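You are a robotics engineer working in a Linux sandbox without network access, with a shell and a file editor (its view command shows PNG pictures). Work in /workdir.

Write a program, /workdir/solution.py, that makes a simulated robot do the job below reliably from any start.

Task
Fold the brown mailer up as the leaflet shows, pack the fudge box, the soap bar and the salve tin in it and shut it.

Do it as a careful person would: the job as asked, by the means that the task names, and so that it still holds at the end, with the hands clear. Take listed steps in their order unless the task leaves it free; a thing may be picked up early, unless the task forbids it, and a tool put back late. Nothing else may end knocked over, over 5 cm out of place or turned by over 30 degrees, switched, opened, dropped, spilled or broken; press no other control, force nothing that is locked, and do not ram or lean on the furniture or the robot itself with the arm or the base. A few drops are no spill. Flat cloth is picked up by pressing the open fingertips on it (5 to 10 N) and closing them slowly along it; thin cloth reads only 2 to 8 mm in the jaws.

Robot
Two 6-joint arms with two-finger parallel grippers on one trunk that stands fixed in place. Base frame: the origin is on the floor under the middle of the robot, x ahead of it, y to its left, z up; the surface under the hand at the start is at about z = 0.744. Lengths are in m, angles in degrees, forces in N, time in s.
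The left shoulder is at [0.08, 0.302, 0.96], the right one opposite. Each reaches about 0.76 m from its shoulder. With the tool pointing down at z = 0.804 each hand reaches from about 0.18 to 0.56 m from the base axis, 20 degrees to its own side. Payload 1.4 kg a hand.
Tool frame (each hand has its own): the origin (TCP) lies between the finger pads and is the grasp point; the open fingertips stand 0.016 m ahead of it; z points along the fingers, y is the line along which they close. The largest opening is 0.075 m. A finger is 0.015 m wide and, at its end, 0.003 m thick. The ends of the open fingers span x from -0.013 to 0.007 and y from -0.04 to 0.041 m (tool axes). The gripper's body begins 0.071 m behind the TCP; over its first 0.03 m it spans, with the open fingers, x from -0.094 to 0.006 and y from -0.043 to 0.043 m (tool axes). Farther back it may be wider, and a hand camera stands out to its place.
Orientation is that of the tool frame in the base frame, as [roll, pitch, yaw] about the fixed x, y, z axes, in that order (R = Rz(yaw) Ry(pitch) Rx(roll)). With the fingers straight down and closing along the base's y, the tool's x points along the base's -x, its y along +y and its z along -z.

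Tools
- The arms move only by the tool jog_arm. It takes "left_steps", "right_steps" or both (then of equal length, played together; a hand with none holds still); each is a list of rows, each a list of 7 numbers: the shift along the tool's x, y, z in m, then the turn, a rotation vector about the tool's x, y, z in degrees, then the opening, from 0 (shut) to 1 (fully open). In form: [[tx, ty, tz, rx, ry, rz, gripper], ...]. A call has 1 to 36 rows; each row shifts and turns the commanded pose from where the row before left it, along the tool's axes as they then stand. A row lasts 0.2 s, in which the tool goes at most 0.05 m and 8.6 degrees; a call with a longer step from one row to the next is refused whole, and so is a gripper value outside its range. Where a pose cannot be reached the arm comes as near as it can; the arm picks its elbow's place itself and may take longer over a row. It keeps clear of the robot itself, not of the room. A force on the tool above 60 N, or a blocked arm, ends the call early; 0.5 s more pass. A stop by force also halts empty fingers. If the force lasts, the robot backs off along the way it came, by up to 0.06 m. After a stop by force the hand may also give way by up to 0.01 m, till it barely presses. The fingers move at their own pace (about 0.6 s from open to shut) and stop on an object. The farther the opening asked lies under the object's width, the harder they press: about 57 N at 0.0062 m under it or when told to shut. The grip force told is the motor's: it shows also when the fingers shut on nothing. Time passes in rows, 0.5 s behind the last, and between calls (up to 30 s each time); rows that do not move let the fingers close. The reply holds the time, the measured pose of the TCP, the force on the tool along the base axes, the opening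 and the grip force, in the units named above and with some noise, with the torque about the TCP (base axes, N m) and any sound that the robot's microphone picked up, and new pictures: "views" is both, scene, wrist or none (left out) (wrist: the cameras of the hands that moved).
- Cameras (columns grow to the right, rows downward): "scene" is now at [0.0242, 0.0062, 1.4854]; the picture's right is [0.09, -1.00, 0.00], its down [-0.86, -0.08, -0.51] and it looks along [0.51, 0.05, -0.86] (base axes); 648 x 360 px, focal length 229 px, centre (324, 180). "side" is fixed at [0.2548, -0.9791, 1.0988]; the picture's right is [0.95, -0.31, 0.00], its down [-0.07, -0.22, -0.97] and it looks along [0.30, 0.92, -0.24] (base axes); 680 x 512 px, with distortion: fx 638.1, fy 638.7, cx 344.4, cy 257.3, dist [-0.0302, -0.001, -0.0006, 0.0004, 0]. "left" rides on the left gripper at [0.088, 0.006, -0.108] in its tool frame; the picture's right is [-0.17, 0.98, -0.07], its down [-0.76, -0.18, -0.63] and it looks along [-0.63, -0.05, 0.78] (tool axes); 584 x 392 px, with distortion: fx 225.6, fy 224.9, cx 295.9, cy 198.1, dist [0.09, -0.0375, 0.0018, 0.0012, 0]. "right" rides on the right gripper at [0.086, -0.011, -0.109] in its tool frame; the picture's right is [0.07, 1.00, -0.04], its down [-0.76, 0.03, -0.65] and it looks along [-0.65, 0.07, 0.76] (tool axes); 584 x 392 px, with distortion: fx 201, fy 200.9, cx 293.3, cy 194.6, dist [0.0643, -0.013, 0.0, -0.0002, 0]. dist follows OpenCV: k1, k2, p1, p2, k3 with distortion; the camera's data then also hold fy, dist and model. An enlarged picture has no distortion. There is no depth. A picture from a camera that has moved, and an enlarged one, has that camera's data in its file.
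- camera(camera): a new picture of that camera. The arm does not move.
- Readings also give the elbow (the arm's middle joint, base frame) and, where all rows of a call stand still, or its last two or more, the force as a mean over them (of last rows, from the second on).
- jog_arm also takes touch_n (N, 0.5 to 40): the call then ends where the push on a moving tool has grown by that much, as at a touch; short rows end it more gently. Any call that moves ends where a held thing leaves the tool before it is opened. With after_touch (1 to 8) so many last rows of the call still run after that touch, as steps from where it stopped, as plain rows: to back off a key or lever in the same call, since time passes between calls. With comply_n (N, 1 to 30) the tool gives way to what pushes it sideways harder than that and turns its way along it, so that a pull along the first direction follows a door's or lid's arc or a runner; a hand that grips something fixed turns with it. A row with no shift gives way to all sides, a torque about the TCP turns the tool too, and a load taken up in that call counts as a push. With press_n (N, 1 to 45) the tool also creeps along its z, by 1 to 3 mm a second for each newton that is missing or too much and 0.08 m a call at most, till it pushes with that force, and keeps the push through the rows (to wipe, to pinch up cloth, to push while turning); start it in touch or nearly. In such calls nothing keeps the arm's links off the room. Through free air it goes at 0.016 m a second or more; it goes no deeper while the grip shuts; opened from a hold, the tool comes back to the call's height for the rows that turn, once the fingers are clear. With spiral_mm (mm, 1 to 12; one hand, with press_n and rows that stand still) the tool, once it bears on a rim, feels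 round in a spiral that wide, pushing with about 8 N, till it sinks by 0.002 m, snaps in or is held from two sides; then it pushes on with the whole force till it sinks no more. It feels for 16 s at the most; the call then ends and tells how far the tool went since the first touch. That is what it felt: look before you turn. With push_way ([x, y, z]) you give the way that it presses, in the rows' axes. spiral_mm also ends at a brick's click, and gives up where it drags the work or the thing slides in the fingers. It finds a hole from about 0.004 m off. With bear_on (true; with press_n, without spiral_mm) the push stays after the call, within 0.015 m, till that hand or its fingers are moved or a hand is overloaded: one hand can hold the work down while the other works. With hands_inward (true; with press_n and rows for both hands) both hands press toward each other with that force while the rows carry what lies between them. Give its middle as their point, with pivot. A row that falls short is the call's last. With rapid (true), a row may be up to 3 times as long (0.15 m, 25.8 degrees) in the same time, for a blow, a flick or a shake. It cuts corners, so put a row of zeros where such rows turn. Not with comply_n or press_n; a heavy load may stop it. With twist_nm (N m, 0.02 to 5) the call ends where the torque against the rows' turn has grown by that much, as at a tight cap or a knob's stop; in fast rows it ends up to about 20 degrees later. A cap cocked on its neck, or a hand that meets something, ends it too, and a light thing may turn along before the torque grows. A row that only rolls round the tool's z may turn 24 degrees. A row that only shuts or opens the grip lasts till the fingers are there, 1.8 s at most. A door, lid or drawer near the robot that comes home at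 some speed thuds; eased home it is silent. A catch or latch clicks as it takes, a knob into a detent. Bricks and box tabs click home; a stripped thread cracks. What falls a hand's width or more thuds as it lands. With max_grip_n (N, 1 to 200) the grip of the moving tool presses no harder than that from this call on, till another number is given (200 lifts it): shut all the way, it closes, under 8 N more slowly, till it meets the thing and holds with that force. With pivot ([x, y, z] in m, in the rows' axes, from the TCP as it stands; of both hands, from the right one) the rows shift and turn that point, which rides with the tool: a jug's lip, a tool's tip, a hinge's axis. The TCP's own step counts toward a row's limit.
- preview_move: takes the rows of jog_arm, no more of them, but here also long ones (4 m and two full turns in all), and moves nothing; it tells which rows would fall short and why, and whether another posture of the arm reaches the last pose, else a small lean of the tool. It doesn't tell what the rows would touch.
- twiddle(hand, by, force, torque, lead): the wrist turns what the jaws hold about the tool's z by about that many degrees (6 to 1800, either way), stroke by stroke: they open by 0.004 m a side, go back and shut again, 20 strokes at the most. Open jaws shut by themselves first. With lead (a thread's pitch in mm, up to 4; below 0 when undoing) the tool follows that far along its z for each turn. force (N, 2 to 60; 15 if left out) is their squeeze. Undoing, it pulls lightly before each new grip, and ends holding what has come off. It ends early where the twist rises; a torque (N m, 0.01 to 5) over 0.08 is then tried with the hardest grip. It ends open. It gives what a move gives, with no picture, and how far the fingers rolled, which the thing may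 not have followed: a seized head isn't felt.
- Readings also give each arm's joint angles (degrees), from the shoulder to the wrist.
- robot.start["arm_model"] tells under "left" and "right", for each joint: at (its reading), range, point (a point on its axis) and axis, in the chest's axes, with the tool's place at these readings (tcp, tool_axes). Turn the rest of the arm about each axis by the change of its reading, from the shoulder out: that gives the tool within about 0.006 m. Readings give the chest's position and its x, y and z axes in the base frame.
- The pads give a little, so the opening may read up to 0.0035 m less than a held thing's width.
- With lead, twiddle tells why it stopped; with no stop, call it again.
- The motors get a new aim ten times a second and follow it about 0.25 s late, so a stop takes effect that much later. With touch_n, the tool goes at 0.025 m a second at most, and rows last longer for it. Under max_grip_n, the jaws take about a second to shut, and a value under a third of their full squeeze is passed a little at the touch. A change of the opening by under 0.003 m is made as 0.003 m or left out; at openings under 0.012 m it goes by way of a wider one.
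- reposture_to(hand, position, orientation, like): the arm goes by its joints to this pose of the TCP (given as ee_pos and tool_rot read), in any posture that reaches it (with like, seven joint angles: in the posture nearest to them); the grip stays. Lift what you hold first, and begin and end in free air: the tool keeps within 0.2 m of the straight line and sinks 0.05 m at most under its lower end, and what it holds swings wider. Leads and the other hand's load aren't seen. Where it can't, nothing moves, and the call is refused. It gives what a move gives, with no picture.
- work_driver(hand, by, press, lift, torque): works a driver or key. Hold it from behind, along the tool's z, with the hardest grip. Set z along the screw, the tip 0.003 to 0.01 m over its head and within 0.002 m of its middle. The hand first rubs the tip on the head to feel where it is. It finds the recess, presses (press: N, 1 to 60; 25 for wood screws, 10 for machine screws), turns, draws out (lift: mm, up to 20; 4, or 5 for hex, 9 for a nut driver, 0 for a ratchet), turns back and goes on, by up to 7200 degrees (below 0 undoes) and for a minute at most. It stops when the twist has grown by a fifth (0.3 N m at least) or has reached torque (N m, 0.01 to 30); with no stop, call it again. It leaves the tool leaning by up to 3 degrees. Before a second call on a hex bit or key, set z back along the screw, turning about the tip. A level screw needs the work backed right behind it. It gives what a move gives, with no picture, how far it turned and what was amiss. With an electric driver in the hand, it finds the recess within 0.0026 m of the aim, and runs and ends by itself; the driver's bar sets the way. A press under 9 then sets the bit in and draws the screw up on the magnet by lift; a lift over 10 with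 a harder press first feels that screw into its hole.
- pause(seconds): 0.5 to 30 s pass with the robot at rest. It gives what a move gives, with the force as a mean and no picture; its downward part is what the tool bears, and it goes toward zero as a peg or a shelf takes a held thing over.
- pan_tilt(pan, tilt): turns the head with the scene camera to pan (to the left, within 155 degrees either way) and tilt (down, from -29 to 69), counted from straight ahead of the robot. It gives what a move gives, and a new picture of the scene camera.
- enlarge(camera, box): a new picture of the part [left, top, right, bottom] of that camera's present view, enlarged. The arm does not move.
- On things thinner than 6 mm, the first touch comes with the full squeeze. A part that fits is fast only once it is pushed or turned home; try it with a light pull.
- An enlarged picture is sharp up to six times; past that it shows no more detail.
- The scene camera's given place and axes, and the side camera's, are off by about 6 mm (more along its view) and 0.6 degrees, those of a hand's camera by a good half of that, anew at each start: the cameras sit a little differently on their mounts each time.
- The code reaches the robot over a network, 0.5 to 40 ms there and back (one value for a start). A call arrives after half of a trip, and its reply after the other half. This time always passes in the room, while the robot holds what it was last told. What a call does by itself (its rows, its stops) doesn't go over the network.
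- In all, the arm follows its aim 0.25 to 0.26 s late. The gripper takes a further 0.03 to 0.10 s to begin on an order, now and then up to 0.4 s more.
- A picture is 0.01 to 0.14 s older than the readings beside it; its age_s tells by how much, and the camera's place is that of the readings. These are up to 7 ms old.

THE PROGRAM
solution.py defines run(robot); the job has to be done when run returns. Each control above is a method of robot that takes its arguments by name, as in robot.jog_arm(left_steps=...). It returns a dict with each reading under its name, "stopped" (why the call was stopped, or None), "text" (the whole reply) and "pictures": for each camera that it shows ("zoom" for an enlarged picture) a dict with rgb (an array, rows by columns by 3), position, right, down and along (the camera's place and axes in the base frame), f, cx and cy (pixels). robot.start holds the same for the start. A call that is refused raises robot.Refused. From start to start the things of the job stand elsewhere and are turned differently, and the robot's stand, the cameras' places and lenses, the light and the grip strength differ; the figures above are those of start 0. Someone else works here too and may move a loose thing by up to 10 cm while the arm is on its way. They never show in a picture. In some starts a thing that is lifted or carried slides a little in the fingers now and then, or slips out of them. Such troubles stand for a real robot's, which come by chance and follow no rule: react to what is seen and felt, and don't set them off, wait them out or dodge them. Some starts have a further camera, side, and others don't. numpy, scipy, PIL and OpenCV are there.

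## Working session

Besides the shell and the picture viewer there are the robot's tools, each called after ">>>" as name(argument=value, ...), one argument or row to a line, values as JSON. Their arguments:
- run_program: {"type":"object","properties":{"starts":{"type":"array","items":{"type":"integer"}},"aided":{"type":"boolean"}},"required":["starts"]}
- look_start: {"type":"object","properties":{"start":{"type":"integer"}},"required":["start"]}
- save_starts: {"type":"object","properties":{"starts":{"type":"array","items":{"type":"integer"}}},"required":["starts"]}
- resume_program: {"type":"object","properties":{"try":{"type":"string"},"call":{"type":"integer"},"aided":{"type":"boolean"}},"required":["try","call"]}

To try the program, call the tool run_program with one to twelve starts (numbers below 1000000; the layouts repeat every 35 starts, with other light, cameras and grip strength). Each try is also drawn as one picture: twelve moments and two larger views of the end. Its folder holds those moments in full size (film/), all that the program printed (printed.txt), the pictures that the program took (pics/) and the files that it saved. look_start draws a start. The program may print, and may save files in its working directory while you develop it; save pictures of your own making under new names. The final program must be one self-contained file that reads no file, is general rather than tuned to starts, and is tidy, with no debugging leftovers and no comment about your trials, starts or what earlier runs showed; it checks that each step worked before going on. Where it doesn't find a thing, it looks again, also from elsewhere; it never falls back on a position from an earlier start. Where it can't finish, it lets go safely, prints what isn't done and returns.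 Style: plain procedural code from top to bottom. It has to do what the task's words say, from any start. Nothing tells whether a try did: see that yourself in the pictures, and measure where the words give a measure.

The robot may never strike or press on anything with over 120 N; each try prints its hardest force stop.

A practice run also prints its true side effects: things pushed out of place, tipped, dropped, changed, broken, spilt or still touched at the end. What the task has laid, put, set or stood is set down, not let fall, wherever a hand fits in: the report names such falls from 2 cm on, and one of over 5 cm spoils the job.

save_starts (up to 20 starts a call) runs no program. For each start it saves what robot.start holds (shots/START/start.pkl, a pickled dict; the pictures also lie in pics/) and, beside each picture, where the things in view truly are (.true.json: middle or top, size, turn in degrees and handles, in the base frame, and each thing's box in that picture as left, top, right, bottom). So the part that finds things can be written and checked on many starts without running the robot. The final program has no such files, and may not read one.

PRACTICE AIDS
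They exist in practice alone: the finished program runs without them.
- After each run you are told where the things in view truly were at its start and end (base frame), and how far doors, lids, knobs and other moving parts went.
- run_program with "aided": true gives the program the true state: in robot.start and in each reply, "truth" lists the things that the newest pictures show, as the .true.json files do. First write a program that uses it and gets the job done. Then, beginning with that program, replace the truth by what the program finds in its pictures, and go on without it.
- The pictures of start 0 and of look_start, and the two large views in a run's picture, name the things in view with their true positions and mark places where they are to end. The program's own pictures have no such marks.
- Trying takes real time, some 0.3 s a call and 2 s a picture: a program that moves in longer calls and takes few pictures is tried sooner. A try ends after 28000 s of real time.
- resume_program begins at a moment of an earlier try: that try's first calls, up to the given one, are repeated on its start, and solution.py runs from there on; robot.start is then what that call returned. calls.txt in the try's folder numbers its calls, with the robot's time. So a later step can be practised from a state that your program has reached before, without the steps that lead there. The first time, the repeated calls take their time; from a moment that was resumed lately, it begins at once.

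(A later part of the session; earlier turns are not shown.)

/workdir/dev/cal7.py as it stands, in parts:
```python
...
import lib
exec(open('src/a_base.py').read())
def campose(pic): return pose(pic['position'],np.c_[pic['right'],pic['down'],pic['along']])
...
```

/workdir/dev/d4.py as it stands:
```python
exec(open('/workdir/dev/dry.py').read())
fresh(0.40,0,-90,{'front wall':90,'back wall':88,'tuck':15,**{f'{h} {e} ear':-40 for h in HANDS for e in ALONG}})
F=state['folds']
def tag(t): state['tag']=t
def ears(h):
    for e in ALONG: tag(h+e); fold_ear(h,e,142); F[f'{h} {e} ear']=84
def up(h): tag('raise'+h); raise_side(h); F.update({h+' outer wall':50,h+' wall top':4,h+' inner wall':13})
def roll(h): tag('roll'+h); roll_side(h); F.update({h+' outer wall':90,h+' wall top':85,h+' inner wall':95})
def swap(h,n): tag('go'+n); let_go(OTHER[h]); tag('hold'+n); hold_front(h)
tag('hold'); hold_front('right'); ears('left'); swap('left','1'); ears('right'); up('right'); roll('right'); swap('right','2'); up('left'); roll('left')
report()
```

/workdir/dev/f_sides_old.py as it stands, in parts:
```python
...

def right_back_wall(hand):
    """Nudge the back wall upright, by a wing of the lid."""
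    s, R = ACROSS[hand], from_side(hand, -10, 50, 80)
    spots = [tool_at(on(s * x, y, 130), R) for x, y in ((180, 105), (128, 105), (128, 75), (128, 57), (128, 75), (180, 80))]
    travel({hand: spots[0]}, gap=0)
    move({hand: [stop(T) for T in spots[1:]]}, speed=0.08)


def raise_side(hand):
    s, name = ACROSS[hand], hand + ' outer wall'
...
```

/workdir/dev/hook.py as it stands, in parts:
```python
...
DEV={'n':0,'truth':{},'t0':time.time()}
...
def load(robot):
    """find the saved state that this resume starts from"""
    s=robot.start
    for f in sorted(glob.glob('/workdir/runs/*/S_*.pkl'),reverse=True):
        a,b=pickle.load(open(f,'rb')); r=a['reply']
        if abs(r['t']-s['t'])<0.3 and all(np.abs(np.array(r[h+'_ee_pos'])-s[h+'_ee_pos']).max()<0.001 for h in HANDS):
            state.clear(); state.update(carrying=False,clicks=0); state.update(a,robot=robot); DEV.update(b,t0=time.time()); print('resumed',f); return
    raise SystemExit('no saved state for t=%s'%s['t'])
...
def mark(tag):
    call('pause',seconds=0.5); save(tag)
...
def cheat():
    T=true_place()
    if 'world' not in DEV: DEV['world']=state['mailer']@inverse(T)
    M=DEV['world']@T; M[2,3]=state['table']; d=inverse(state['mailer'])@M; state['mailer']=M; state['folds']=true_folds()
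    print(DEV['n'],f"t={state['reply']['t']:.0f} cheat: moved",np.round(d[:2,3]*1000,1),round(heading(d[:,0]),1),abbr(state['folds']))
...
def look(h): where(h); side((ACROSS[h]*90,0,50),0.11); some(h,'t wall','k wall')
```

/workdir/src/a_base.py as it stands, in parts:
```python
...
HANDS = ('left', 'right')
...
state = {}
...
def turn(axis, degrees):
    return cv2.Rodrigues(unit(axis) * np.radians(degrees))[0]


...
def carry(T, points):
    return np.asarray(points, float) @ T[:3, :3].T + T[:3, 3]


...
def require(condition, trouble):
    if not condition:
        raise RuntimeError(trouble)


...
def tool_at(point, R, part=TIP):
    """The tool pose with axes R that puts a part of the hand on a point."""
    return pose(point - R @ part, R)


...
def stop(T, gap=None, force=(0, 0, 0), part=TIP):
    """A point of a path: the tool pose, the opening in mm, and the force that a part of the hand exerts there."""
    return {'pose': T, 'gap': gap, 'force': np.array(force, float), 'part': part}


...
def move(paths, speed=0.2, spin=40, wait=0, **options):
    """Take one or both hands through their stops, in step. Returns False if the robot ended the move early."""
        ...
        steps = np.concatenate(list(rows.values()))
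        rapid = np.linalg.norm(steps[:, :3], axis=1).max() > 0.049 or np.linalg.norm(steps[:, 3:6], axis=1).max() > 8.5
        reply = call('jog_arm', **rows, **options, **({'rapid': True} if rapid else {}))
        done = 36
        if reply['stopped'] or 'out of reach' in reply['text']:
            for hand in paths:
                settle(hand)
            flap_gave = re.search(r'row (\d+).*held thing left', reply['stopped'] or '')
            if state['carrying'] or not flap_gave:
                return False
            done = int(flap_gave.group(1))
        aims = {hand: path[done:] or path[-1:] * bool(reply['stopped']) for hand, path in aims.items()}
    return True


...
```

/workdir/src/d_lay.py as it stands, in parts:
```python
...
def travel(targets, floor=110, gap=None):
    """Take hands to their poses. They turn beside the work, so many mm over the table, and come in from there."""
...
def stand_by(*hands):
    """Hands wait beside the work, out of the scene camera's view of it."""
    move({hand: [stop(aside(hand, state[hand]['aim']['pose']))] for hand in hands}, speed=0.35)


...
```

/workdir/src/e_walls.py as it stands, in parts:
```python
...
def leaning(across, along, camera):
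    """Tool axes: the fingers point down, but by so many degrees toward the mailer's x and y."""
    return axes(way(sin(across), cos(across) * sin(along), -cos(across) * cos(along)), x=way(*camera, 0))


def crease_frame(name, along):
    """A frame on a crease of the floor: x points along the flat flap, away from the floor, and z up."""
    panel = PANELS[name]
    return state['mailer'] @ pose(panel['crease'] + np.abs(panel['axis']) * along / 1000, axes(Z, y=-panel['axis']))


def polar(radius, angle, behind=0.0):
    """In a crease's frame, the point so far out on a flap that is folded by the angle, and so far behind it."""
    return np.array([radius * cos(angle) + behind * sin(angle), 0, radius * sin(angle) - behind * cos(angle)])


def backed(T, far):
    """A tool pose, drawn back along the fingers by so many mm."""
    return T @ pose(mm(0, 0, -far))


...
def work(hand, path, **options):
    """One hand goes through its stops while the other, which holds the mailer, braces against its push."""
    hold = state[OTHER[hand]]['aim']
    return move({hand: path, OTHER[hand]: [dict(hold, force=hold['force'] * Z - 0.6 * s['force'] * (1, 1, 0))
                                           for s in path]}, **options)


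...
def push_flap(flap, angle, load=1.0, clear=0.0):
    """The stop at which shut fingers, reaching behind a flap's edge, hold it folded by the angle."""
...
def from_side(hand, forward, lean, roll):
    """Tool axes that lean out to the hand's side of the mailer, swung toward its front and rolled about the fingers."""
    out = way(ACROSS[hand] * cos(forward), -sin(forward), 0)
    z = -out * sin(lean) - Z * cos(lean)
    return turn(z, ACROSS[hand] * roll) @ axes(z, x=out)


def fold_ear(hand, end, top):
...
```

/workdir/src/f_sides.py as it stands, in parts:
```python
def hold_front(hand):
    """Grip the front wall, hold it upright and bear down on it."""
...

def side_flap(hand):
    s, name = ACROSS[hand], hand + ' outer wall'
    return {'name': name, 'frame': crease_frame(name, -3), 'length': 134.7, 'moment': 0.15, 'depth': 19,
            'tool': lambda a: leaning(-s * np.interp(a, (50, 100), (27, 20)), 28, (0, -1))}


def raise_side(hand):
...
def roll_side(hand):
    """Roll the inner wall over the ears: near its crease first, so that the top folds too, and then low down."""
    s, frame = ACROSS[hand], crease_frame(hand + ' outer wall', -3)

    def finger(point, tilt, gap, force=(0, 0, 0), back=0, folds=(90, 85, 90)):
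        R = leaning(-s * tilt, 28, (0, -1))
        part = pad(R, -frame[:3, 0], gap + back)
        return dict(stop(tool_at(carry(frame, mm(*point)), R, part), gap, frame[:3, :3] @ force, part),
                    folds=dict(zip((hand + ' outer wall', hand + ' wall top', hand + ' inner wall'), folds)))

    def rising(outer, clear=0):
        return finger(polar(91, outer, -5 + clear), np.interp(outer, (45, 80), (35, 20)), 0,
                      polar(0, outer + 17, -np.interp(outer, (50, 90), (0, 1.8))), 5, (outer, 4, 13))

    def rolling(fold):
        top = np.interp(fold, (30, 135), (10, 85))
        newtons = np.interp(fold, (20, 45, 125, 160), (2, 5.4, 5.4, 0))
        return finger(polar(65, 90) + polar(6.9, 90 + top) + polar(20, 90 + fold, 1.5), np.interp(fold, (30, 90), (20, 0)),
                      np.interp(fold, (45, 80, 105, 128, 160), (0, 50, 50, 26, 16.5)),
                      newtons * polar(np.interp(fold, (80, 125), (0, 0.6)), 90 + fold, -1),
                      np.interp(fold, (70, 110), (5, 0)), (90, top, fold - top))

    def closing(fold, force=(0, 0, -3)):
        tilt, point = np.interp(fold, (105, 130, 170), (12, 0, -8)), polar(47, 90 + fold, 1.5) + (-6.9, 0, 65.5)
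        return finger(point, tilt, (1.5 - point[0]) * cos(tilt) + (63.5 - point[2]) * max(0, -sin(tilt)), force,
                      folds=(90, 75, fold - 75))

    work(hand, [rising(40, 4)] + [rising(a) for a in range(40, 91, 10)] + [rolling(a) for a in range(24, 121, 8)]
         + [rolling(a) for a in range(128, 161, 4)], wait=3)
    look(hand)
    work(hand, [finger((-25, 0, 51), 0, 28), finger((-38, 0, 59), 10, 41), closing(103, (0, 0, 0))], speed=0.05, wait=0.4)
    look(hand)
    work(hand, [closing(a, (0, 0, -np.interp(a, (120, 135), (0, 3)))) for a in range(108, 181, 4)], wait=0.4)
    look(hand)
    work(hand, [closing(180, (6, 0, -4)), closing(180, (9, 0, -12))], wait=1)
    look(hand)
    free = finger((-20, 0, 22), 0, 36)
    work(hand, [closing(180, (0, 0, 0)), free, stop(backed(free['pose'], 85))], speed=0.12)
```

View /workdir/pics/m.png

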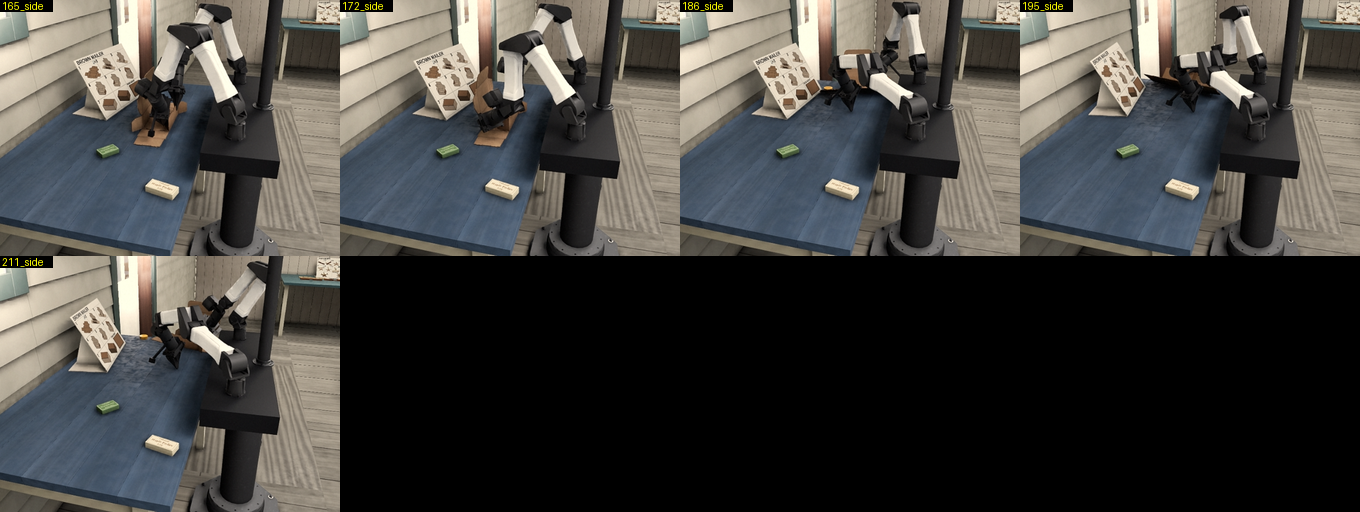

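```bash
cd /workdir && python3 - <<'EOF'
p='src/f_sides.py'; s=open(p).read()
s=s.replace('''def side_flap(hand):''','''def release(hand):
    grip = state[hand]['aim']['pose']
    move({hand: [stop(grip), stop(grip, 30), stop(grip), stop(grip), stop(backed(grip, 20)), stop(backed(grip, 70))]},
         speed=0.15, max_grip_n=200)
    stand_by(*HANDS)


def side_flap(hand):''')
open(p,'w').write(s)
p='src/a_base.py'; s=open(p).read()
s=s.replace("""            if state['carrying'] or not flap_gave:
                return False
""","""            require(flap_gave, 'an arm was stopped on its way')
            if state['carrying']:
                return False
""")
open(p,'w').write(s)
EOF
cat > solution.py <<'EOF'
exec(open('/workdir/dev/hook.py').read())
def run(robot):
    load(robot); DEV['trace']=0
    cheat(); hold_front('right'); cheat()
    for e in ALONG: fold_ear('left',e,142)
    release('right'); cheat(); hold_front('left'); cheat()
    for e in ALONG: fold_ear('right',e,142)
    cheat(); mark('ears')
    raise_side('right'); roll_side('right'); release('left'); cheat(); hold_front('right'); cheat(); mark('one')
    raise_side('left'); roll_side('left'); release('right'); cheat(); mark('box')
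EOF
```

```text
(no output)
```

>>> resume_program(
  try="058_start8",
  call=125,
  aided=true,
)

```text
start 8: the program ran to its end; ended at 402 s after 115 calls; force stops 0; side effects: none; picture: runs/076_start8/film.png
truly, at the start (base frame, m): brown mailer middle [0.368, 0.042, 0.74], turned 1.0 degrees; fudge box middle [0.269, 0.498, 0.75], turned 164.0 degrees; brown mailer inside top [0.368, 0.046, 0.742], turned 1.0 degrees; soap bar middle [0.511, 0.309, 0.749], turned 45.0 degrees; salve tin middle [0.492, -0.259, 0.748], turned 139.0 degrees; brown mailer left front ear middle [0.248, -0.05, 0.74], turned to -0.0 degrees (shut 90.0, open 0.0); brown mailer left outer wall middle [0.237, 0.04, 0.74], turned to -0.0 degrees (shut 90.0, open 0.0); brown mailer front wall middle [0.369, -0.049, 0.74], turned to 0.0 degrees (shut 90.0, open 0.0); brown mailer left wall top middle [0.201, 0.039, 0.74], turned to -0.0 degrees (shut 90.0, open 0.0); brown mailer left inner wall middle [0.166, 0.038, 0.74], turned to -0.0 degrees (shut 90.0, open 0.0); brown mailer left back ear middle [0.245, 0.13, 0.74], turned to 0.0 degrees (shut 90.0, open 0.0); brown mailer lid middle [0.364, 0.223, 0.74], turned to -0.0 degrees (shut 90.0, open 0.0); brown mailer back wall middle [0.366, 0.134, 0.74], turned to -0.0 degrees (shut 90.0, open 0.0); brown mailer left lid wing middle [0.253, 0.222, 0.74], turned to 0.0 degrees (shut 90.0, open 0.0); brown mailer tuck flap middle [0.363, 0.31, 0.74], turned to -0.0 degrees (shut 90.0, open 0.0); brown mailer right front ear middle [0.491, -0.046, 0.74], turned to -0.0 degrees (shut 90.0, open 0.0)
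truly, at the end (base frame, m): brown mailer middle [0.403, -0.012, 0.74], turned -91.0 degrees; fudge box middle [0.269, 0.498, 0.75], turned 164.0 degrees; brown mailer inside top [0.407, -0.012, 0.742], turned -91.0 degrees; soap bar middle [0.525, 0.309, 0.749], turned 51.0 degrees; salve tin middle [0.486, -0.271, 0.748], turned 142.0 degrees; brown mailer left wall top middle [0.405, 0.126, 0.795], turned to 56.3 degrees (shut 90.0, open 0.0); brown mailer right wall top middle [0.4, -0.161, 0.786], turned to 36.6 degrees (shut 90.0, open 0.0); brown mailer right inner wall middle [0.4, -0.138, 0.811], turned to 59.8 degrees (shut 90.0, open 0.0); brown mailer left inner wall middle [0.405, 0.094, 0.807], turned to 55.3 degrees (shut 90.0, open 0.0); brown mailer left outer wall middle [0.405, 0.107, 0.766], turned to 51.3 degrees (shut 90.0, open 0.0); brown mailer left front ear middle [0.372, 0.085, 0.772], turned to 86.4 degrees (shut 90.0, open 0.0); brown mailer right outer wall middle [0.401, -0.135, 0.761], turned to 40.1 degrees (shut 90.0, open 0.0); brown mailer left lid wing middle [0.473, 0.098, 0.863], turned to 0.0 degrees (shut 90.0, open 0.0); brown mailer right front ear middle [0.368, -0.108, 0.772], turned to 86.9 degrees (shut 90.0, open 0.0); brown mailer left back ear middle [0.44, 0.085, 0.773], turned to 83.4 degrees (shut 90.0, open 0.0); brown mailer right lid wing middle [0.469, -0.124, 0.863], turned to 0.0 degrees (shut 90.0, open 0.0)
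truly, parts that move: brown mailer left front ear turns from 90 (shut) to 0 (open) degrees: -0 at the start, -43 to 148.8 on the way, 86.4 at the end; brown mailer left outer wall turns from 90 (shut) to 0 (open) degrees: -0 at the start, -0 to 90.5 on the way, 51.3 at the end; brown mailer front wall turns from 90 (shut) to 0 (open) degrees: 0 at the start, 0 to 91.4 on the way, 89.5 at the end; brown mailer left wall top turns from 90 (shut) to 0 (open) degrees: -0 at the start, -0 to 96.4 on the way, 56.3 at the end; brown mailer left inner wall turns from 90 (shut) to 0 (open) degrees: -0 at the start, -0 to 99.3 on the way, 55.3 at the end; brown mailer left back ear turns from 90 (shut) to 0 (open) degrees: 0 at the start, -36.6 to 142.8 on the way, 83.4 at the end; brown mailer lid turns from 90 (shut) to 0 (open) degrees: -0 at the start, -0.9 to -0 on the way, -0.3 at the end; brown mailer back wall turns from 90 (shut) to 0 (open) degrees: -0 at the start, -0 to 90.5 on the way, 90.2 at the end
7  right at [84.2 -3.9 54.3] err [ 1.6 -0.9  5.5] F [-0.4  1.6 -5.2] gap 17.0 q [ 37.  22. 122.  13. 106.  34.]
     fw=91 lwt=0 bw=82 rfe=90 rbe=91 rw=0 row=90 rwt=72 riw=86
181  right at [49.7 -2.5 58.8] err [4.4 0.5 0.9] F [-1.3  0.6 -2.9] gap 53.6 q [ 34.  20. 128.   3.  95.  36.]
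     fw=91 lwt=0 bw=82 rfe=89 rbe=89 rw=0 row=87 rwt=52 riw=62
185 NOTE ['stopped in row 20 (right hand): the held thing left the tool; the commanded pose is now the measured one'] stopped in row 20 (right hand): the held thing left the tool; the commanded pose is now the measured one
188  right at [88.6 -4.8 20.2] err [-1.3 -1.8  0.2] F [ 1.4  0.3 -4.2] gap 15.4 q [ 40.  30. 118.  15. 113.  35.]
     fw=90 lwt=0 bw=82 rfe=90 rbe=90 rw=0 row=90 rwt=69 riw=110
192  right at [ 94.6 -10.9  13.5] err [ 4.7 -7.9 -6.5] F [  8.3  -0.  -10.3] gap 15.6 q [ 40.  31. 118.  16. 113.  34.]
     fw=90 lwt=0 bw=83 rfe=90 rbe=90 rw=0 row=90 rwt=70 riw=110
199 t=346 cheat: moved [-0.6  0. ] -0.0 lfe=85 fw=90 lbe=82 bw=83 t=15 rfe=87 rbe=81 row=51 rwt=40 riw=64
203 t=354 cheat: moved [-0.5  5.3] 0.2 lfe=85 fw=90 lbe=82 bw=90 t=15 rfe=87 rbe=86 row=42 rwt=42 riw=68
SAVED one at call 204 t=355 real=349
208 45 48 left at [-210.4  -33.7   53. ] err [ 5.4 -2.7  1.2] F [ 6.1 -1.8 -2.8] gap 74.7 q [  9.  15. 134.   8.  66.  18.]
     lfe=85 low=0 lwt=5 liw=12 lbe=82 lw=0
     lfe=89 low=87 lwt=12 liw=21 lbe=82 lw=0
217 NOTE ['stopped in row 31 (left hand): the held thing left the tool; the commanded pose is now the measured one'] stopped in row 31 (left hand): the held thing left the tool; the commanded pose is now the measured one
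220  left at [-83.1  -3.6  52.5] err [-0.5 -0.6  3.7] F [ 0.5  0.5 -3.4] gap 15.0 q [ 37.  27. 117.  14. 106.  34.]
     lfe=90 low=90 fw=90 lwt=96 liw=65 lbe=91 bw=90 lw=0 rwt=40
224  left at [-49.4  -2.9  57.5] err [-4.1  0.1 -0.4] F [ 1.2  0.5 -2.7] gap 52.9 q [ 34.  25. 123.   4.  95.  36.]
     lfe=89 low=86 fw=90 lwt=71 liw=43 lbe=89 bw=90 lw=0 rwt=40
228  left at [-81.7  -3.5  23.1] err [ 8.2 -0.5  3.1] F [ 2.6 -0.6 -5.3] gap 18.4 q [ 39.  34. 112.  16. 109.  35.]
     lfe=93 low=90 fw=89 lwt=73 liw=97 lbe=92 bw=90 lw=0 rwt=40
232  left at [-89.6  -6.9  19.5] err [ 0.3 -3.9 -0.5] F [ -5.   -0.3 -15. ] gap 17.9 q [ 39.  34. 112.  17. 110.  35.]
     lfe=93 low=90 fw=89 lwt=72 liw=99 lbe=92 bw=90 lw=0 rwt=40
239 t=401 cheat: moved [1.5 3.4] -1.0 lfe=86 low=51 fw=90 lwt=56 liw=55 lbe=83 bw=90 t=15 rfe=87 rbe=81 row=40 rwt=37 riw=60
SAVED box at call 240 t=402 real=486
```

```bash
cd /workdir && head -24 $(ls -d runs/* | tail -1)/printed.txt | cut -c1-200
```

```text
resumed /workdir/runs/058_start8/S_B.pkl
126 t=213 cheat: moved [0. 0.] 0.0 lfe=-43 fw=90 lbe=-37 bw=90 t=15 rfe=-43 rbe=-37
130 t=219 cheat: moved [-0.5 -1.6] -0.1 lfe=-43 fw=91 lbe=-37 bw=90 t=15 rfe=-43 rbe=-37
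     lfe=149 fw=91 lwt=0 bw=90 rwt=-0
     fw=91 lwt=0 lbe=143 bw=83 rwt=-0
145 t=257 cheat: moved [0.8 0.4] -0.4 lfe=86 fw=91 lbe=82 bw=83 t=15 rfe=-43 rbe=-37
149 t=264 cheat: moved [ 0.7 -0.1] -0.4 lfe=86 fw=91 lbe=82 bw=83 t=15 rfe=-43 rbe=-37
     fw=90 lwt=0 bw=83 rfe=151 rwt=-0
     fw=90 lwt=0 bw=83 rbe=140 rwt=-0
162 t=298 cheat: moved [-1.5 -0.1] 0.5 lfe=86 fw=91 lbe=82 bw=83 t=15 rfe=87 rbe=81
SAVED ears at call 163 t=299 real=198
167 45 44 right at [215.2 -34.4  52.4] err [-0.5 -3.4  0.6] F [-6.8 -1.4 -3.4] gap 75.0 q [  7.  10. 137.  11.  67.  15.]
     rfe=87 rbe=81 rw=0 row=0 rwt=2 riw=12
     rfe=90 rbe=90 rw=0 row=90 rwt=9 riw=20
177  right at [84.2 -3.9 54.3] err [ 1.6 -0.9  5.5] F [-0.4  1.6 -5.2] gap 17.0 q [ 37.  22. 122.  13. 106.  34.]
     fw=91 lwt=0 bw=82 rfe=90 rbe=91 rw=0 row=90 rwt=72 riw=86
181  right at [49.7 -2.5 58.8] err [4.4 0.5 0.9] F [-1.3  0.6 -2.9] gap 53.6 q [ 34.  20. 128.   3.  95.  36.]
     fw=91 lwt=0 bw=82 rfe=89 rbe=89 rw=0 row=87 rwt=52 riw=62
185 NOTE ['stopped in row 20 (right hand): the held thing left the tool; the commanded pose is now the measured one'] stopped in row 20 (right hand): the held thing left the tool; the commanded pose i
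188  right at [88.6 -4.8 20.2] err [-1.3 -1.8  0.2] F [ 1.4  0.3 -4.2] gap 15.4 q [ 40.  30. 118.  15. 113.  35.]
     fw=90 lwt=0 bw=82 rfe=90 rbe=90 rw=0 row=90 rwt=69 riw=110
192  right at [ 94.6 -10.9  13.5] err [ 4.7 -7.9 -6.5] F [  8.3  -0.  -10.3] gap 15.6 q [ 40.  31. 118.  16. 113.  34.]
     fw=90 lwt=0 bw=83 rfe=90 rbe=90 rw=0 row=90 rwt=70 riw=110
199 t=346 cheat: moved [-0.6  0. ] -0.0 lfe=85 fw=90 lbe=82 bw=83 t=15 rfe=87 rbe=81 row=51 rwt=40 riw=64
```

```bash
cd /workdir && python3 - <<'EOF'
p='src/f_sides.py'; s=open(p).read()
s=s.replace('''def side_flap(hand):''','''def right_back_wall(hand):
    """Nudge the back wall upright, by a wing of the lid."""
    s, R = ACROSS[hand], from_side(hand, 0, 55, 0)
    spots = [tool_at(on(s * x, y, 128), R) for x, y in ((175, 100), (131, 100), (131, 72), (131, 58), (131, 75), (175, 80))]
    travel({hand: spots[0]}, gap=0)
    work(hand, [stop(T) for T in spots[1:]], speed=0.08)


def side_flap(hand):''')
s=s.replace("28, (0, -1))","31, (0, -1))").replace("(0, 50, 50, 26, 16.5)","(0, 50, 50, 26, 18)").replace("crease_frame(hand + ' outer wall', -3)","crease_frame(hand + ' outer wall', -5)").replace("crease_frame(name, -3)","crease_frame(name, -5)")
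old=s[s.index("    def closing("):s.index("    work(hand, [rising(40")]
new='''    def closing(fold, force=None):
        tilt, point = np.interp(fold, (105, 130, 160), (12, 0, -8)), polar(47, 90 + fold, 1.5) + (-6.9, 0, 65.5)
        gap = (1.5 - point[0]) * cos(tilt) + (63.5 - point[2]) * max(0, -sin(tilt))
        out = np.interp(fold, (130, 155), (0, 1))
        return finger(turn(Y, 5 * out) @ point, tilt + 5 * out, gap, force or (np.interp(fold, (160, 176), (0, 4)), 0, -2 * out),
                      folds=(90, 75, fold - 75))

'''
s=s.replace(old,new).replace("[closing(a, (0, 0, -np.interp(a, (120, 135), (0, 3)))) for a in range(108, 181, 4)], wait=0.4)","[closing(a) for a in range(108, 161, 4)], wait=0.4)\n    look(hand)\n    work(hand, [closing(a) for a in range(162, 181, 2)], wait=0.4)")
open(p,'w').write(s)
EOF
sed -i "s/ears('right'); up/ears('right'); tag('nudge'); right_back_wall('right'); up/" dev/d4.py; python3 dev/d4.py | grep -E "rollr|nudge|raiser"
cat > solution.py <<'EOF'
exec(open('/workdir/dev/hook.py').read())
def run(robot):
    load(robot); DEV['trace']=0
    right_back_wall('right'); cheat()
    raise_side('right'); mark('r'); roll_side('right'); release('left'); cheat(); require(state['clicks'],'x'); hold_front('right'); cheat(); mark('one')
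    raise_side('left'); roll_side('left'); release('right'); cheat(); mark('box')
EOF
```

```text
nudge right 24 leeway 26 [-14, 39, 83, 59, 35, -92] hands 158 table 80 {'right wing': 0}
nudge left 11 leeway 50 [33, 29, 125, 21, 68, -52] hands 207 table 70 {'front wall': 0}
raiseright right 72 leeway 26 [-15, 34, 91, 56, 35, -92] hands 80 table 29 {'right inner wall': 7, 'right front tab': 11, 'right wing': 9}
raiseright left 51 leeway 50 [33, 29, 125, 21, 68, -52] hands 80 table 70 {'front wall': 0}
rollright right 95 leeway 16 [35, 32, 126, 19, 116, 29] hands 40 table 53 {'right front ear': 0, 'right back ear': 3, 'right outer wall': 2, 'right inner wall': 0, 'right front tab': 0, 'right back tab': 7}
rollright left 95 leeway 50 [32, 29, 125, 25, 73, -52] hands 46 table 70 {'front wall': 0}
```

>>> resume_program(
  try="076_start8",
  call=163,
  aided=true,
)

```text
start 8: the program crashed; ended at 354 s after 41 calls; force stops 0; side effects: none; picture: runs/077_start8/film.png
truly, at the start (base frame, m): brown mailer middle [0.368, 0.042, 0.74], turned 1.0 degrees; fudge box middle [0.269, 0.498, 0.75], turned 164.0 degrees; brown mailer inside top [0.368, 0.046, 0.742], turned 1.0 degrees; soap bar middle [0.511, 0.309, 0.749], turned 45.0 degrees; salve tin middle [0.492, -0.259, 0.748], turned 139.0 degrees; brown mailer left front ear middle [0.248, -0.05, 0.74], turned to -0.0 degrees (shut 90.0, open 0.0); brown mailer left outer wall middle [0.237, 0.04, 0.74], turned to -0.0 degrees (shut 90.0, open 0.0); brown mailer front wall middle [0.369, -0.049, 0.74], turned to 0.0 degrees (shut 90.0, open 0.0); brown mailer left wall top middle [0.201, 0.039, 0.74], turned to -0.0 degrees (shut 90.0, open 0.0); brown mailer left inner wall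 middle [0.166, 0.038, 0.74], turned to -0.0 degrees (shut 90.0, open 0.0); brown mailer left back ear middle [0.245, 0.13, 0.74], turned to 0.0 degrees (shut 90.0, open 0.0); brown mailer lid middle [0.364, 0.223, 0.74], turned to -0.0 degrees (shut 90.0, open 0.0); brown mailer back wall middle [0.366, 0.134, 0.74], turned to -0.0 degrees (shut 90.0, open 0.0); brown mailer left lid wing middle [0.253, 0.222, 0.74], turned to 0.0 degrees (shut 90.0, open 0.0); brown mailer tuck flap middle [0.363, 0.31, 0.74], turned to -0.0 degrees (shut 90.0, open 0.0); brown mailer right front ear middle [0.491, -0.046, 0.74], turned to -0.0 degrees (shut 90.0, open 0.0)
truly, at the end (base frame, m): brown mailer middle [0.396, -0.011, 0.74], turned -91.0 degrees; fudge box middle [0.269, 0.498, 0.75], turned 164.0 degrees; brown mailer inside top [0.4, -0.011, 0.742], turned -91.0 degrees; soap bar middle [0.525, 0.309, 0.749], turned 51.0 degrees; salve tin middle [0.486, -0.271, 0.748], turned 142.0 degrees; brown mailer right wall top middle [0.394, -0.15, 0.794], turned to 54.6 degrees (shut 90.0, open 0.0); brown mailer left inner wall middle [0.398, 0.191, 0.74], turned to -0.0 degrees (shut 90.0, open 0.0); brown mailer right inner wall middle [0.394, -0.119, 0.81], turned to 51.5 degrees (shut 90.0, open 0.0); brown mailer left wall top middle [0.397, 0.156, 0.74], turned to 0.0 degrees (shut 90.0, open 0.0); brown mailer right outer wall middle [0.394, -0.13, 0.766], turned to 51.0 degrees (shut 90.0, open 0.0); brown mailer right front ear middle [0.362, -0.107, 0.771], turned to 87.4 degrees (shut 90.0, open 0.0); brown mailer left outer wall middle [0.397, 0.12, 0.74], turned to 0.0 degrees (shut 90.0, open 0.0); brown mailer right lid wing middle [0.465, -0.123, 0.863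], turned to 0.7 degrees (shut 90.0, open 0.0); brown mailer right back ear middle [0.43, -0.11, 0.774], turned to 82.7 degrees (shut 90.0, open 0.0); brown mailer left front ear middle [0.364, 0.086, 0.771], turned to 85.4 degrees (shut 90.0, open 0.0); brown mailer left lid wing middle [0.467, 0.099, 0.863], turned to 0.0 degrees (shut 90.0, open 0.0)
truly, parts that move: brown mailer left front ear turns from 90 (shut) to 0 (open) degrees: -0 at the start, -43 to 148.8 on the way, 85.4 at the end; brown mailer left outer wall turns from 90 (shut) to 0 (open) degrees: -0 at the start, -0 to 0.1 on the way, 0 at the end; brown mailer front wall turns from 90 (shut) to 0 (open) degrees: 0 at the start, 0 to 91.4 on the way, 90.7 at the end; brown mailer left wall top turns from 90 (shut) to 0 (open) degrees: -0 at the start, -0 to -0 on the way, 0 at the end; brown mailer left inner wall turns from 90 (shut) to 0 (open) degrees: -0 at the start, -0 to -0 on the way, -0 at the end; brown mailer left back ear turns from 90 (shut) to 0 (open) degrees: 0 at the start, -36.6 to 142.8 on the way, 82.3 at the end; brown mailer lid turns from 90 (shut) to 0 (open) degrees: -0 at the start, -0.9 to -0 on the way, -0.5 at the end; brown mailer back wall turns from 90 (shut) to 0 (open) degrees: -0 at the start, -0 to 92.3 on the way, 85 at the end
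resumed /workdir/runs/076_start8/S_ears.pkl
166 t=305 cheat: moved [ 0.3 -0. ] -0.0 lfe=86 fw=91 lbe=82 bw=92 t=15 rfe=87 rbe=81
170 45 45 right at [214.8 -33.9  53. ] err [-0.9 -2.9  1.2] F [-6.1 -1.  -3.4] gap 75.0 q [  6.  10. 138.  10.  66.  15.]
     rfe=87 rbe=81 rw=1 row=0 rwt=3 riw=12
     rfe=90 rbe=90 rw=1 row=90 rwt=10 riw=20
SAVED r at call 179 t=326 real=65
181  right at [83.8 -5.4 51.7] err [ 1.1 -0.4  2.9] F [ 0.4  1.5 -3.4] gap 16.3 q [ 38.  21. 126.   9. 108.  34.]
     fw=91 lwt=0 bw=85 rfe=90 rbe=90 rw=1 row=89 rwt=93 riw=68
185  right at [49.3 -5.1 58.3] err [ 4.  -0.1  0.5] F [-1.8  1.1 -2.8] gap 53.1 q [ 35.  19. 131.  -2.  97.  37.]
     fw=91 lwt=0 bw=85 rfe=89 rbe=89 rw=1 row=88 rwt=68 riw=45
189  right at [71.9 -5.  25.9] err [-4.   0.   0.5] F [-1.1  1.1 -1.8] gap 30.6 q [ 40.  26. 124.   6. 110.  35.]
     fw=91 lwt=0 bw=85 rfe=90 rbe=90 rw=1 row=89 rwt=93 riw=66
193  right at [84.7 -5.8 23.4] err [-6.9 -0.8  2.8] F [ 3.5  1.3 -7.2] gap 18.4 q [ 39.  26. 126.   4. 109.  34.]
     fw=91 lwt=0 bw=85 rfe=90 rbe=90 rw=1 row=90 rwt=77 riw=92
197  right at [ 88.  -12.3  18.7] err [-3.6 -7.3 -2. ] F [  8.9   1.7 -14.8] gap 18.2 q [ 39.  26. 127.   5. 108.  35.]
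     fw=91 lwt=0 bw=85 rfe=90 rbe=90 rw=1 row=90 rwt=77 riw=92
204 t=354 cheat: moved [-0.7 -0.3] -0.2 lfe=85 fw=91 lbe=82 bw=85 t=15 rfe=87 rbe=83 row=51 rwt=55 riw=52
Traceback (most recent call last):
  File "solution.py", line 5, in run
    raise_side('right'); mark('r'); roll_side('right'); release('left'); cheat(); require(state['clicks'],'x'); hold_front('right'); cheat(); mark('one')
                                                                                  ~~~~~~~^^^^^^^^^^^^^^^^^^^^^
  File "/workdir/src/a_base.py", line 95, in require
    raise RuntimeError(trouble)
RuntimeError: x
```

```bash
cd /workdir && head -20 $(ls -d runs/* | tail -1)/printed.txt | cut -c1-200
```

```text
resumed /workdir/runs/076_start8/S_ears.pkl
166 t=305 cheat: moved [ 0.3 -0. ] -0.0 lfe=86 fw=91 lbe=82 bw=92 t=15 rfe=87 rbe=81
170 45 45 right at [214.8 -33.9  53. ] err [-0.9 -2.9  1.2] F [-6.1 -1.  -3.4] gap 75.0 q [  6.  10. 138.  10.  66.  15.]
     rfe=87 rbe=81 rw=1 row=0 rwt=3 riw=12
     rfe=90 rbe=90 rw=1 row=90 rwt=10 riw=20
SAVED r at call 179 t=326 real=65
181  right at [83.8 -5.4 51.7] err [ 1.1 -0.4  2.9] F [ 0.4  1.5 -3.4] gap 16.3 q [ 38.  21. 126.   9. 108.  34.]
     fw=91 lwt=0 bw=85 rfe=90 rbe=90 rw=1 row=89 rwt=93 riw=68
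185  right at [49.3 -5.1 58.3] err [ 4.  -0.1  0.5] F [-1.8  1.1 -2.8] gap 53.1 q [ 35.  19. 131.  -2.  97.  37.]
     fw=91 lwt=0 bw=85 rfe=89 rbe=89 rw=1 row=88 rwt=68 riw=45
189  right at [71.9 -5.  25.9] err [-4.   0.   0.5] F [-1.1  1.1 -1.8] gap 30.6 q [ 40.  26. 124.   6. 110.  35.]
     fw=91 lwt=0 bw=85 rfe=90 rbe=90 rw=1 row=89 rwt=93 riw=66
193  right at [84.7 -5.8 23.4] err [-6.9 -0.8  2.8] F [ 3.5  1.3 -7.2] gap 18.4 q [ 39.  26. 126.   4. 109.  34.]
     fw=91 lwt=0 bw=85 rfe=90 rbe=90 rw=1 row=90 rwt=77 riw=92
197  right at [ 88.  -12.3  18.7] err [-3.6 -7.3 -2. ] F [  8.9   1.7 -14.8] gap 18.2 q [ 39.  26. 127.   5. 108.  35.]
     fw=91 lwt=0 bw=85 rfe=90 rbe=90 rw=1 row=90 rwt=77 riw=92
204 t=354 cheat: moved [-0.7 -0.3] -0.2 lfe=85 fw=91 lbe=82 bw=85 t=15 rfe=87 rbe=83 row=51 rwt=55 riw=52
Traceback (most recent call last):
```

```bash
cd /workdir && cat > solution.py <<'EOF'
exec(open('/workdir/dev/hook.py').read())
def run(robot):
    load(robot); DEV['trace']=0; hand='right'
    s, frame = ACROSS[hand], crease_frame(hand + ' outer wall', -5)
    def finger(point, tilt, gap, force=(0, 0, 0), back=0):
        R = leaning(-s * tilt, 31, (0, -1))
        part = pad(R, -frame[:3, 0], gap + back)
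        return stop(tool_at(carry(frame, mm(*point)), R, part), gap, frame[:3, :3] @ force, part)
    def rolling(fold):
        top = np.interp(fold, (30, 130,180), (10, 35,60))
        point=polar(65, 90) + polar(6.9, 90 + top) + polar(44, 90 + fold, 1.5)
        newtons = np.interp(fold, (20, 45, 125, 170), (1.5, 2.8, 2.8, 0))
        return finger(point, np.interp(fold, (30, 90), (20, 0)), np.interp(fold, (40, 75, 110,130), (0, 62, 62,44)) if fold<130 else 1.5-point[0],
                      newtons * polar(np.interp(fold, (80, 125), (0, 0.6)), 90 + fold, -1)+(0,0,-np.interp(fold,(130,160),(0,3))), np.interp(fold, (70, 110), (5, 0)))
    work(hand,[push_flap(side_flap(hand), a, np.interp(a,(50,100),(0,1))) for a in range(52, 101, 8)]+[rolling(a) for a in range(34,131,6)]); look(hand)
    work(hand,[rolling(a) for a in range(134,175,4)],wait=0.4); look(hand)
    work(hand,[finger((-3.5,0,23),0,0,(0,0,-3))],wait=1,max_grip_n=30); look(hand); mark('pinched')
    for a in (10,20,30):
        work(hand,[finger((-3.5,0,23),-a,0,(a/4,0,-8))],wait=0.6,spin=15); look(hand)
    work(hand,[finger((-3.5,0,23),0,0),finger((-18,0,23),0,30)],wait=1); look(hand)
EOF
```

```text
(no output)
```

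>>> resume_program(
  try="077_start8",
  call=179,
  aided=true,
)

```text
start 8: the program ran to its end; ended at 347 s after 29 calls; force stops 0; side effects: farm box front is still touched; picture: runs/078_start8/film.png
truly, at the start (base frame, m): brown mailer middle [0.368, 0.042, 0.74], turned 1.0 degrees; fudge box middle [0.269, 0.498, 0.75], turned 164.0 degrees; brown mailer inside top [0.368, 0.046, 0.742], turned 1.0 degrees; soap bar middle [0.511, 0.309, 0.749], turned 45.0 degrees; salve tin middle [0.492, -0.259, 0.748], turned 139.0 degrees; brown mailer left front ear middle [0.248, -0.05, 0.74], turned to -0.0 degrees (shut 90.0, open 0.0); brown mailer left outer wall middle [0.237, 0.04, 0.74], turned to -0.0 degrees (shut 90.0, open 0.0); brown mailer front wall middle [0.369, -0.049, 0.74], turned to 0.0 degrees (shut 90.0, open 0.0); brown mailer left wall top middle [0.201, 0.039, 0.74], turned to -0.0 degrees (shut 90.0, open 0.0); brown mailer left inner wall middle [0.166, 0.038, 0.74], turned to -0.0 degrees (shut 90.0, open 0.0); brown mailer left back ear middle [0.245, 0.13, 0.74], turned to 0.0 degrees (shut 90.0, open 0.0); brown mailer lid middle [0.364, 0.223, 0.74], turned to -0.0 degrees (shut 90.0, open 0.0); brown mailer back wall middle [0.366, 0.134, 0.74], turned to -0.0 degrees (shut 90.0, open 0.0); brown mailer left lid wing middle [0.253, 0.222, 0.74], turned to 0.0 degrees (shut 90.0, open 0.0); brown mailer tuck flap middle [0.363, 0.31, 0.74], turned to -0.0 degrees (shut 90.0, open 0.0); brown mailer right front ear middle [0.491, -0.046, 0.74], turned to -0.0 degrees (shut 90.0, open 0.0)
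truly, at the end (base frame, m): brown mailer middle [0.396, -0.01, 0.74], turned -90.0 degrees; fudge box middle [0.269, 0.498, 0.75], turned 164.0 degrees; brown mailer inside top [0.4, -0.01, 0.742], turned -90.0 degrees; soap bar middle [0.525, 0.309, 0.749], turned 51.0 degrees; salve tin middle [0.486, -0.271, 0.748], turned 142.0 degrees; brown mailer right front ear middle [0.363, -0.105, 0.771], turned to 89.6 degrees (shut 90.0, open 0.0); brown mailer right outer wall middle [0.395, -0.109, 0.773], turned to 89.8 degrees (shut 90.0, open 0.0); brown mailer right inner wall middle [0.396, -0.102, 0.775], turned to 106.7 degrees (shut 90.0, open 0.0); brown mailer right wall top middle [0.395, -0.105, 0.806], turned to 72.4 degrees (shut 90.0, open 0.0); brown mailer left front ear middle [0.365, 0.087, 0.771], turned to 85.4 degrees (shut 90.0, open 0.0); brown mailer right back ear middle [0.431, -0.106, 0.774], turned to 89.5 degrees (shut 90.0, open 0.0); brown mailer front wall middle [0.338, -0.01, 0.773], turned to 91.1 degrees (shut 90.0, open 0.0); brown mailer left outer wall middle [0.397, 0.121, 0.74], turned to 0.0 degrees (shut 90.0, open 0.0); brown mailer left back ear middle [0.433, 0.088, 0.774], turned to 82.3 degrees (shut 90.0, open 0.0); brown mailer right lid wing middle [0.465, -0.122, 0.863], turned to 0.7 degrees (shut 90.0, open 0.0); brown mailer left wall top middle [0.398, 0.157, 0.74], turned to 0.0 degrees (shut 90.0, open 0.0)
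truly, parts that move: brown mailer left front ear turns from 90 (shut) to 0 (open) degrees: -0 at the start, -0 to 85.5 on the way, 85.4 at the end; brown mailer left outer wall turns from 90 (shut) to 0 (open) degrees: -0 at the start, -0 to 0.1 on the way, 0 at the end; brown mailer front wall turns from 90 (shut) to 0 (open) degrees: 0 at the start, 0 to 91.2 on the way, 91.1 at the end; brown mailer left wall top turns from 90 (shut) to 0 (open) degrees: -0 at the start, -0 to -0 on the way, 0 at the end; brown mailer left inner wall turns from 90 (shut) to 0 (open) degrees: -0 at the start, -0 to -0 on the way, 0 at the end; brown mailer left back ear turns from 90 (shut) to 0 (open) degrees: 0 at the start, 0 to 82.3 on the way, 82.3 at the end; brown mailer lid turns from 90 (shut) to 0 (open) degrees: -0 at the start, -0.8 to -0 on the way, -0.5 at the end; brown mailer back wall turns from 90 (shut) to 0 (open) degrees: -0 at the start, -0 to 92.3 on the way, 85.2 at the end
resumed /workdir/runs/077_start8/S_r.pkl
180  right at [63.4 -7.7 42. ] err [ 3.8 -2.7 -3.1] F [ 2.9 -2.1 -2.1] gap 40.5 q [ 40.  23. 124.   9. 109.  36.]
     fw=91 lwt=0 bw=85 rfe=90 rbe=89 rw=1 row=88 rwt=92 riw=46
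184  right at [83.5 -9.  28.4] err [-2.9 -4.   1.7] F [-1.9  2.7 -9.5] gap 18.9 q [ 38.  24. 127.   4. 107.  35.]
     fw=91 lwt=0 bw=85 rfe=90 rbe=90 rw=1 row=90 rwt=82 riw=84
188  right at [90.8 -8.7 28.3] err [-4.  -3.7  3.8] F [ -1.5   3.  -12. ] gap 18.6 q [ 38.  24. 127.   4. 107.  35.]
     fw=91 lwt=0 bw=85 rfe=90 rbe=90 rw=1 row=90 rwt=81 riw=85
SAVED pinched at call 192 t=338 real=40
193  right at [ 89.9 -12.1  26.1] err [-4.9 -7.1  1.6] F [ -7.6   4.  -13.7] gap 22.1 q [ 42.  29. 119.  16. 113.  38.]
     fw=91 lwt=0 bw=85 rfe=94 rbe=93 rw=1 row=91 rwt=79 riw=88
197  right at [ 94.4 -12.7  27.3] err [-0.4 -7.7  2.8] F [ -5.4   3.7 -15. ] gap 29.7 q [ 45.  36. 108.  31. 121.  40.]
     fw=91 lwt=0 bw=85 rfe=94 rbe=93 rw=1 row=90 rwt=75 riw=94
201 NOTE ['the right forearm leant on something, up to 18 N'] None
201  right at [100.9 -12.5  28.4] err [ 6.1 -7.5  3.9] F [ -3.7   5.7 -13.3] gap 24.8 q [ 46.  40. 102.  38. 125.  41.]
     fw=91 lwt=0 bw=85 rfe=90 rbe=90 rw=1 row=90 rwt=69 riw=111
205 NOTE ['the right forearm leant on something, up to 5 N'] None
205  right at [82.9 -8.3 29.4] err [ 2.6 -3.3  4.9] F [ 1.2 -0.8  0.8] gap 29.7 q [ 36.  22. 134.  -5. 103.  33.]
     fw=91 lwt=0 bw=85 rfe=90 rbe=90 rw=1 row=90 rwt=72 riw=107
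```

```bash
cd /workdir && python3 - <<'EOF'
p='solution.py'; s=open(p).read()
s=s[:s.index("    work(hand,[push_flap")].replace("polar(44,","polar(48,").replace("(0, 62, 62,44)) if fold<130 else 1.5-point[0]","(0, 66, 66,50)) if fold<130 else 6-point[0]").replace("+(0,0,-np.interp(fold,(130,160),(0,3)))","").replace("(20, 45, 125, 170), (1.5, 2.8, 2.8, 0)","(20, 45), (1.5, 2.6)").replace("(80, 125), (0, 0.6)","(80, 125,160), (0, 0.6,0)").replace("(10, 35,60)","(10, 75,75)")
s+='''    work(hand,[push_flap(dict(side_flap(hand),depth=15), a, np.interp(a,(50,100),(0,1))) for a in range(44, 101, 8)]+[rolling(a) for a in range(34,131,6)]); look(hand)
    work(hand,[rolling(a) for a in range(134,167,4)],wait=0.4); look(hand); mark('jam')
    for F in ((6,0,0),(10,0,1),(14,0,1),(18,0,1),(18,0,-12)):
        work(hand,[finger((-8.4,0,18),0,24,F)],wait=0.6); look(hand)
    work(hand,[finger((-8.4,0,18),0,24),finger((-18,0,23),0,30)],wait=1); look(hand); cheat()
'''
open(p,'w').write(s)
p='src/e_walls.py'; s=open(p).read()
s=s.replace("hold['force'] * Z - 0.6 * s['force'] * (1, 1, 0))","hold['force'] * Z - 0.75 * s['force'] * (1, 1, 0))")
open(p,'w').write(s)
EOF
```

```text
(no output)
```

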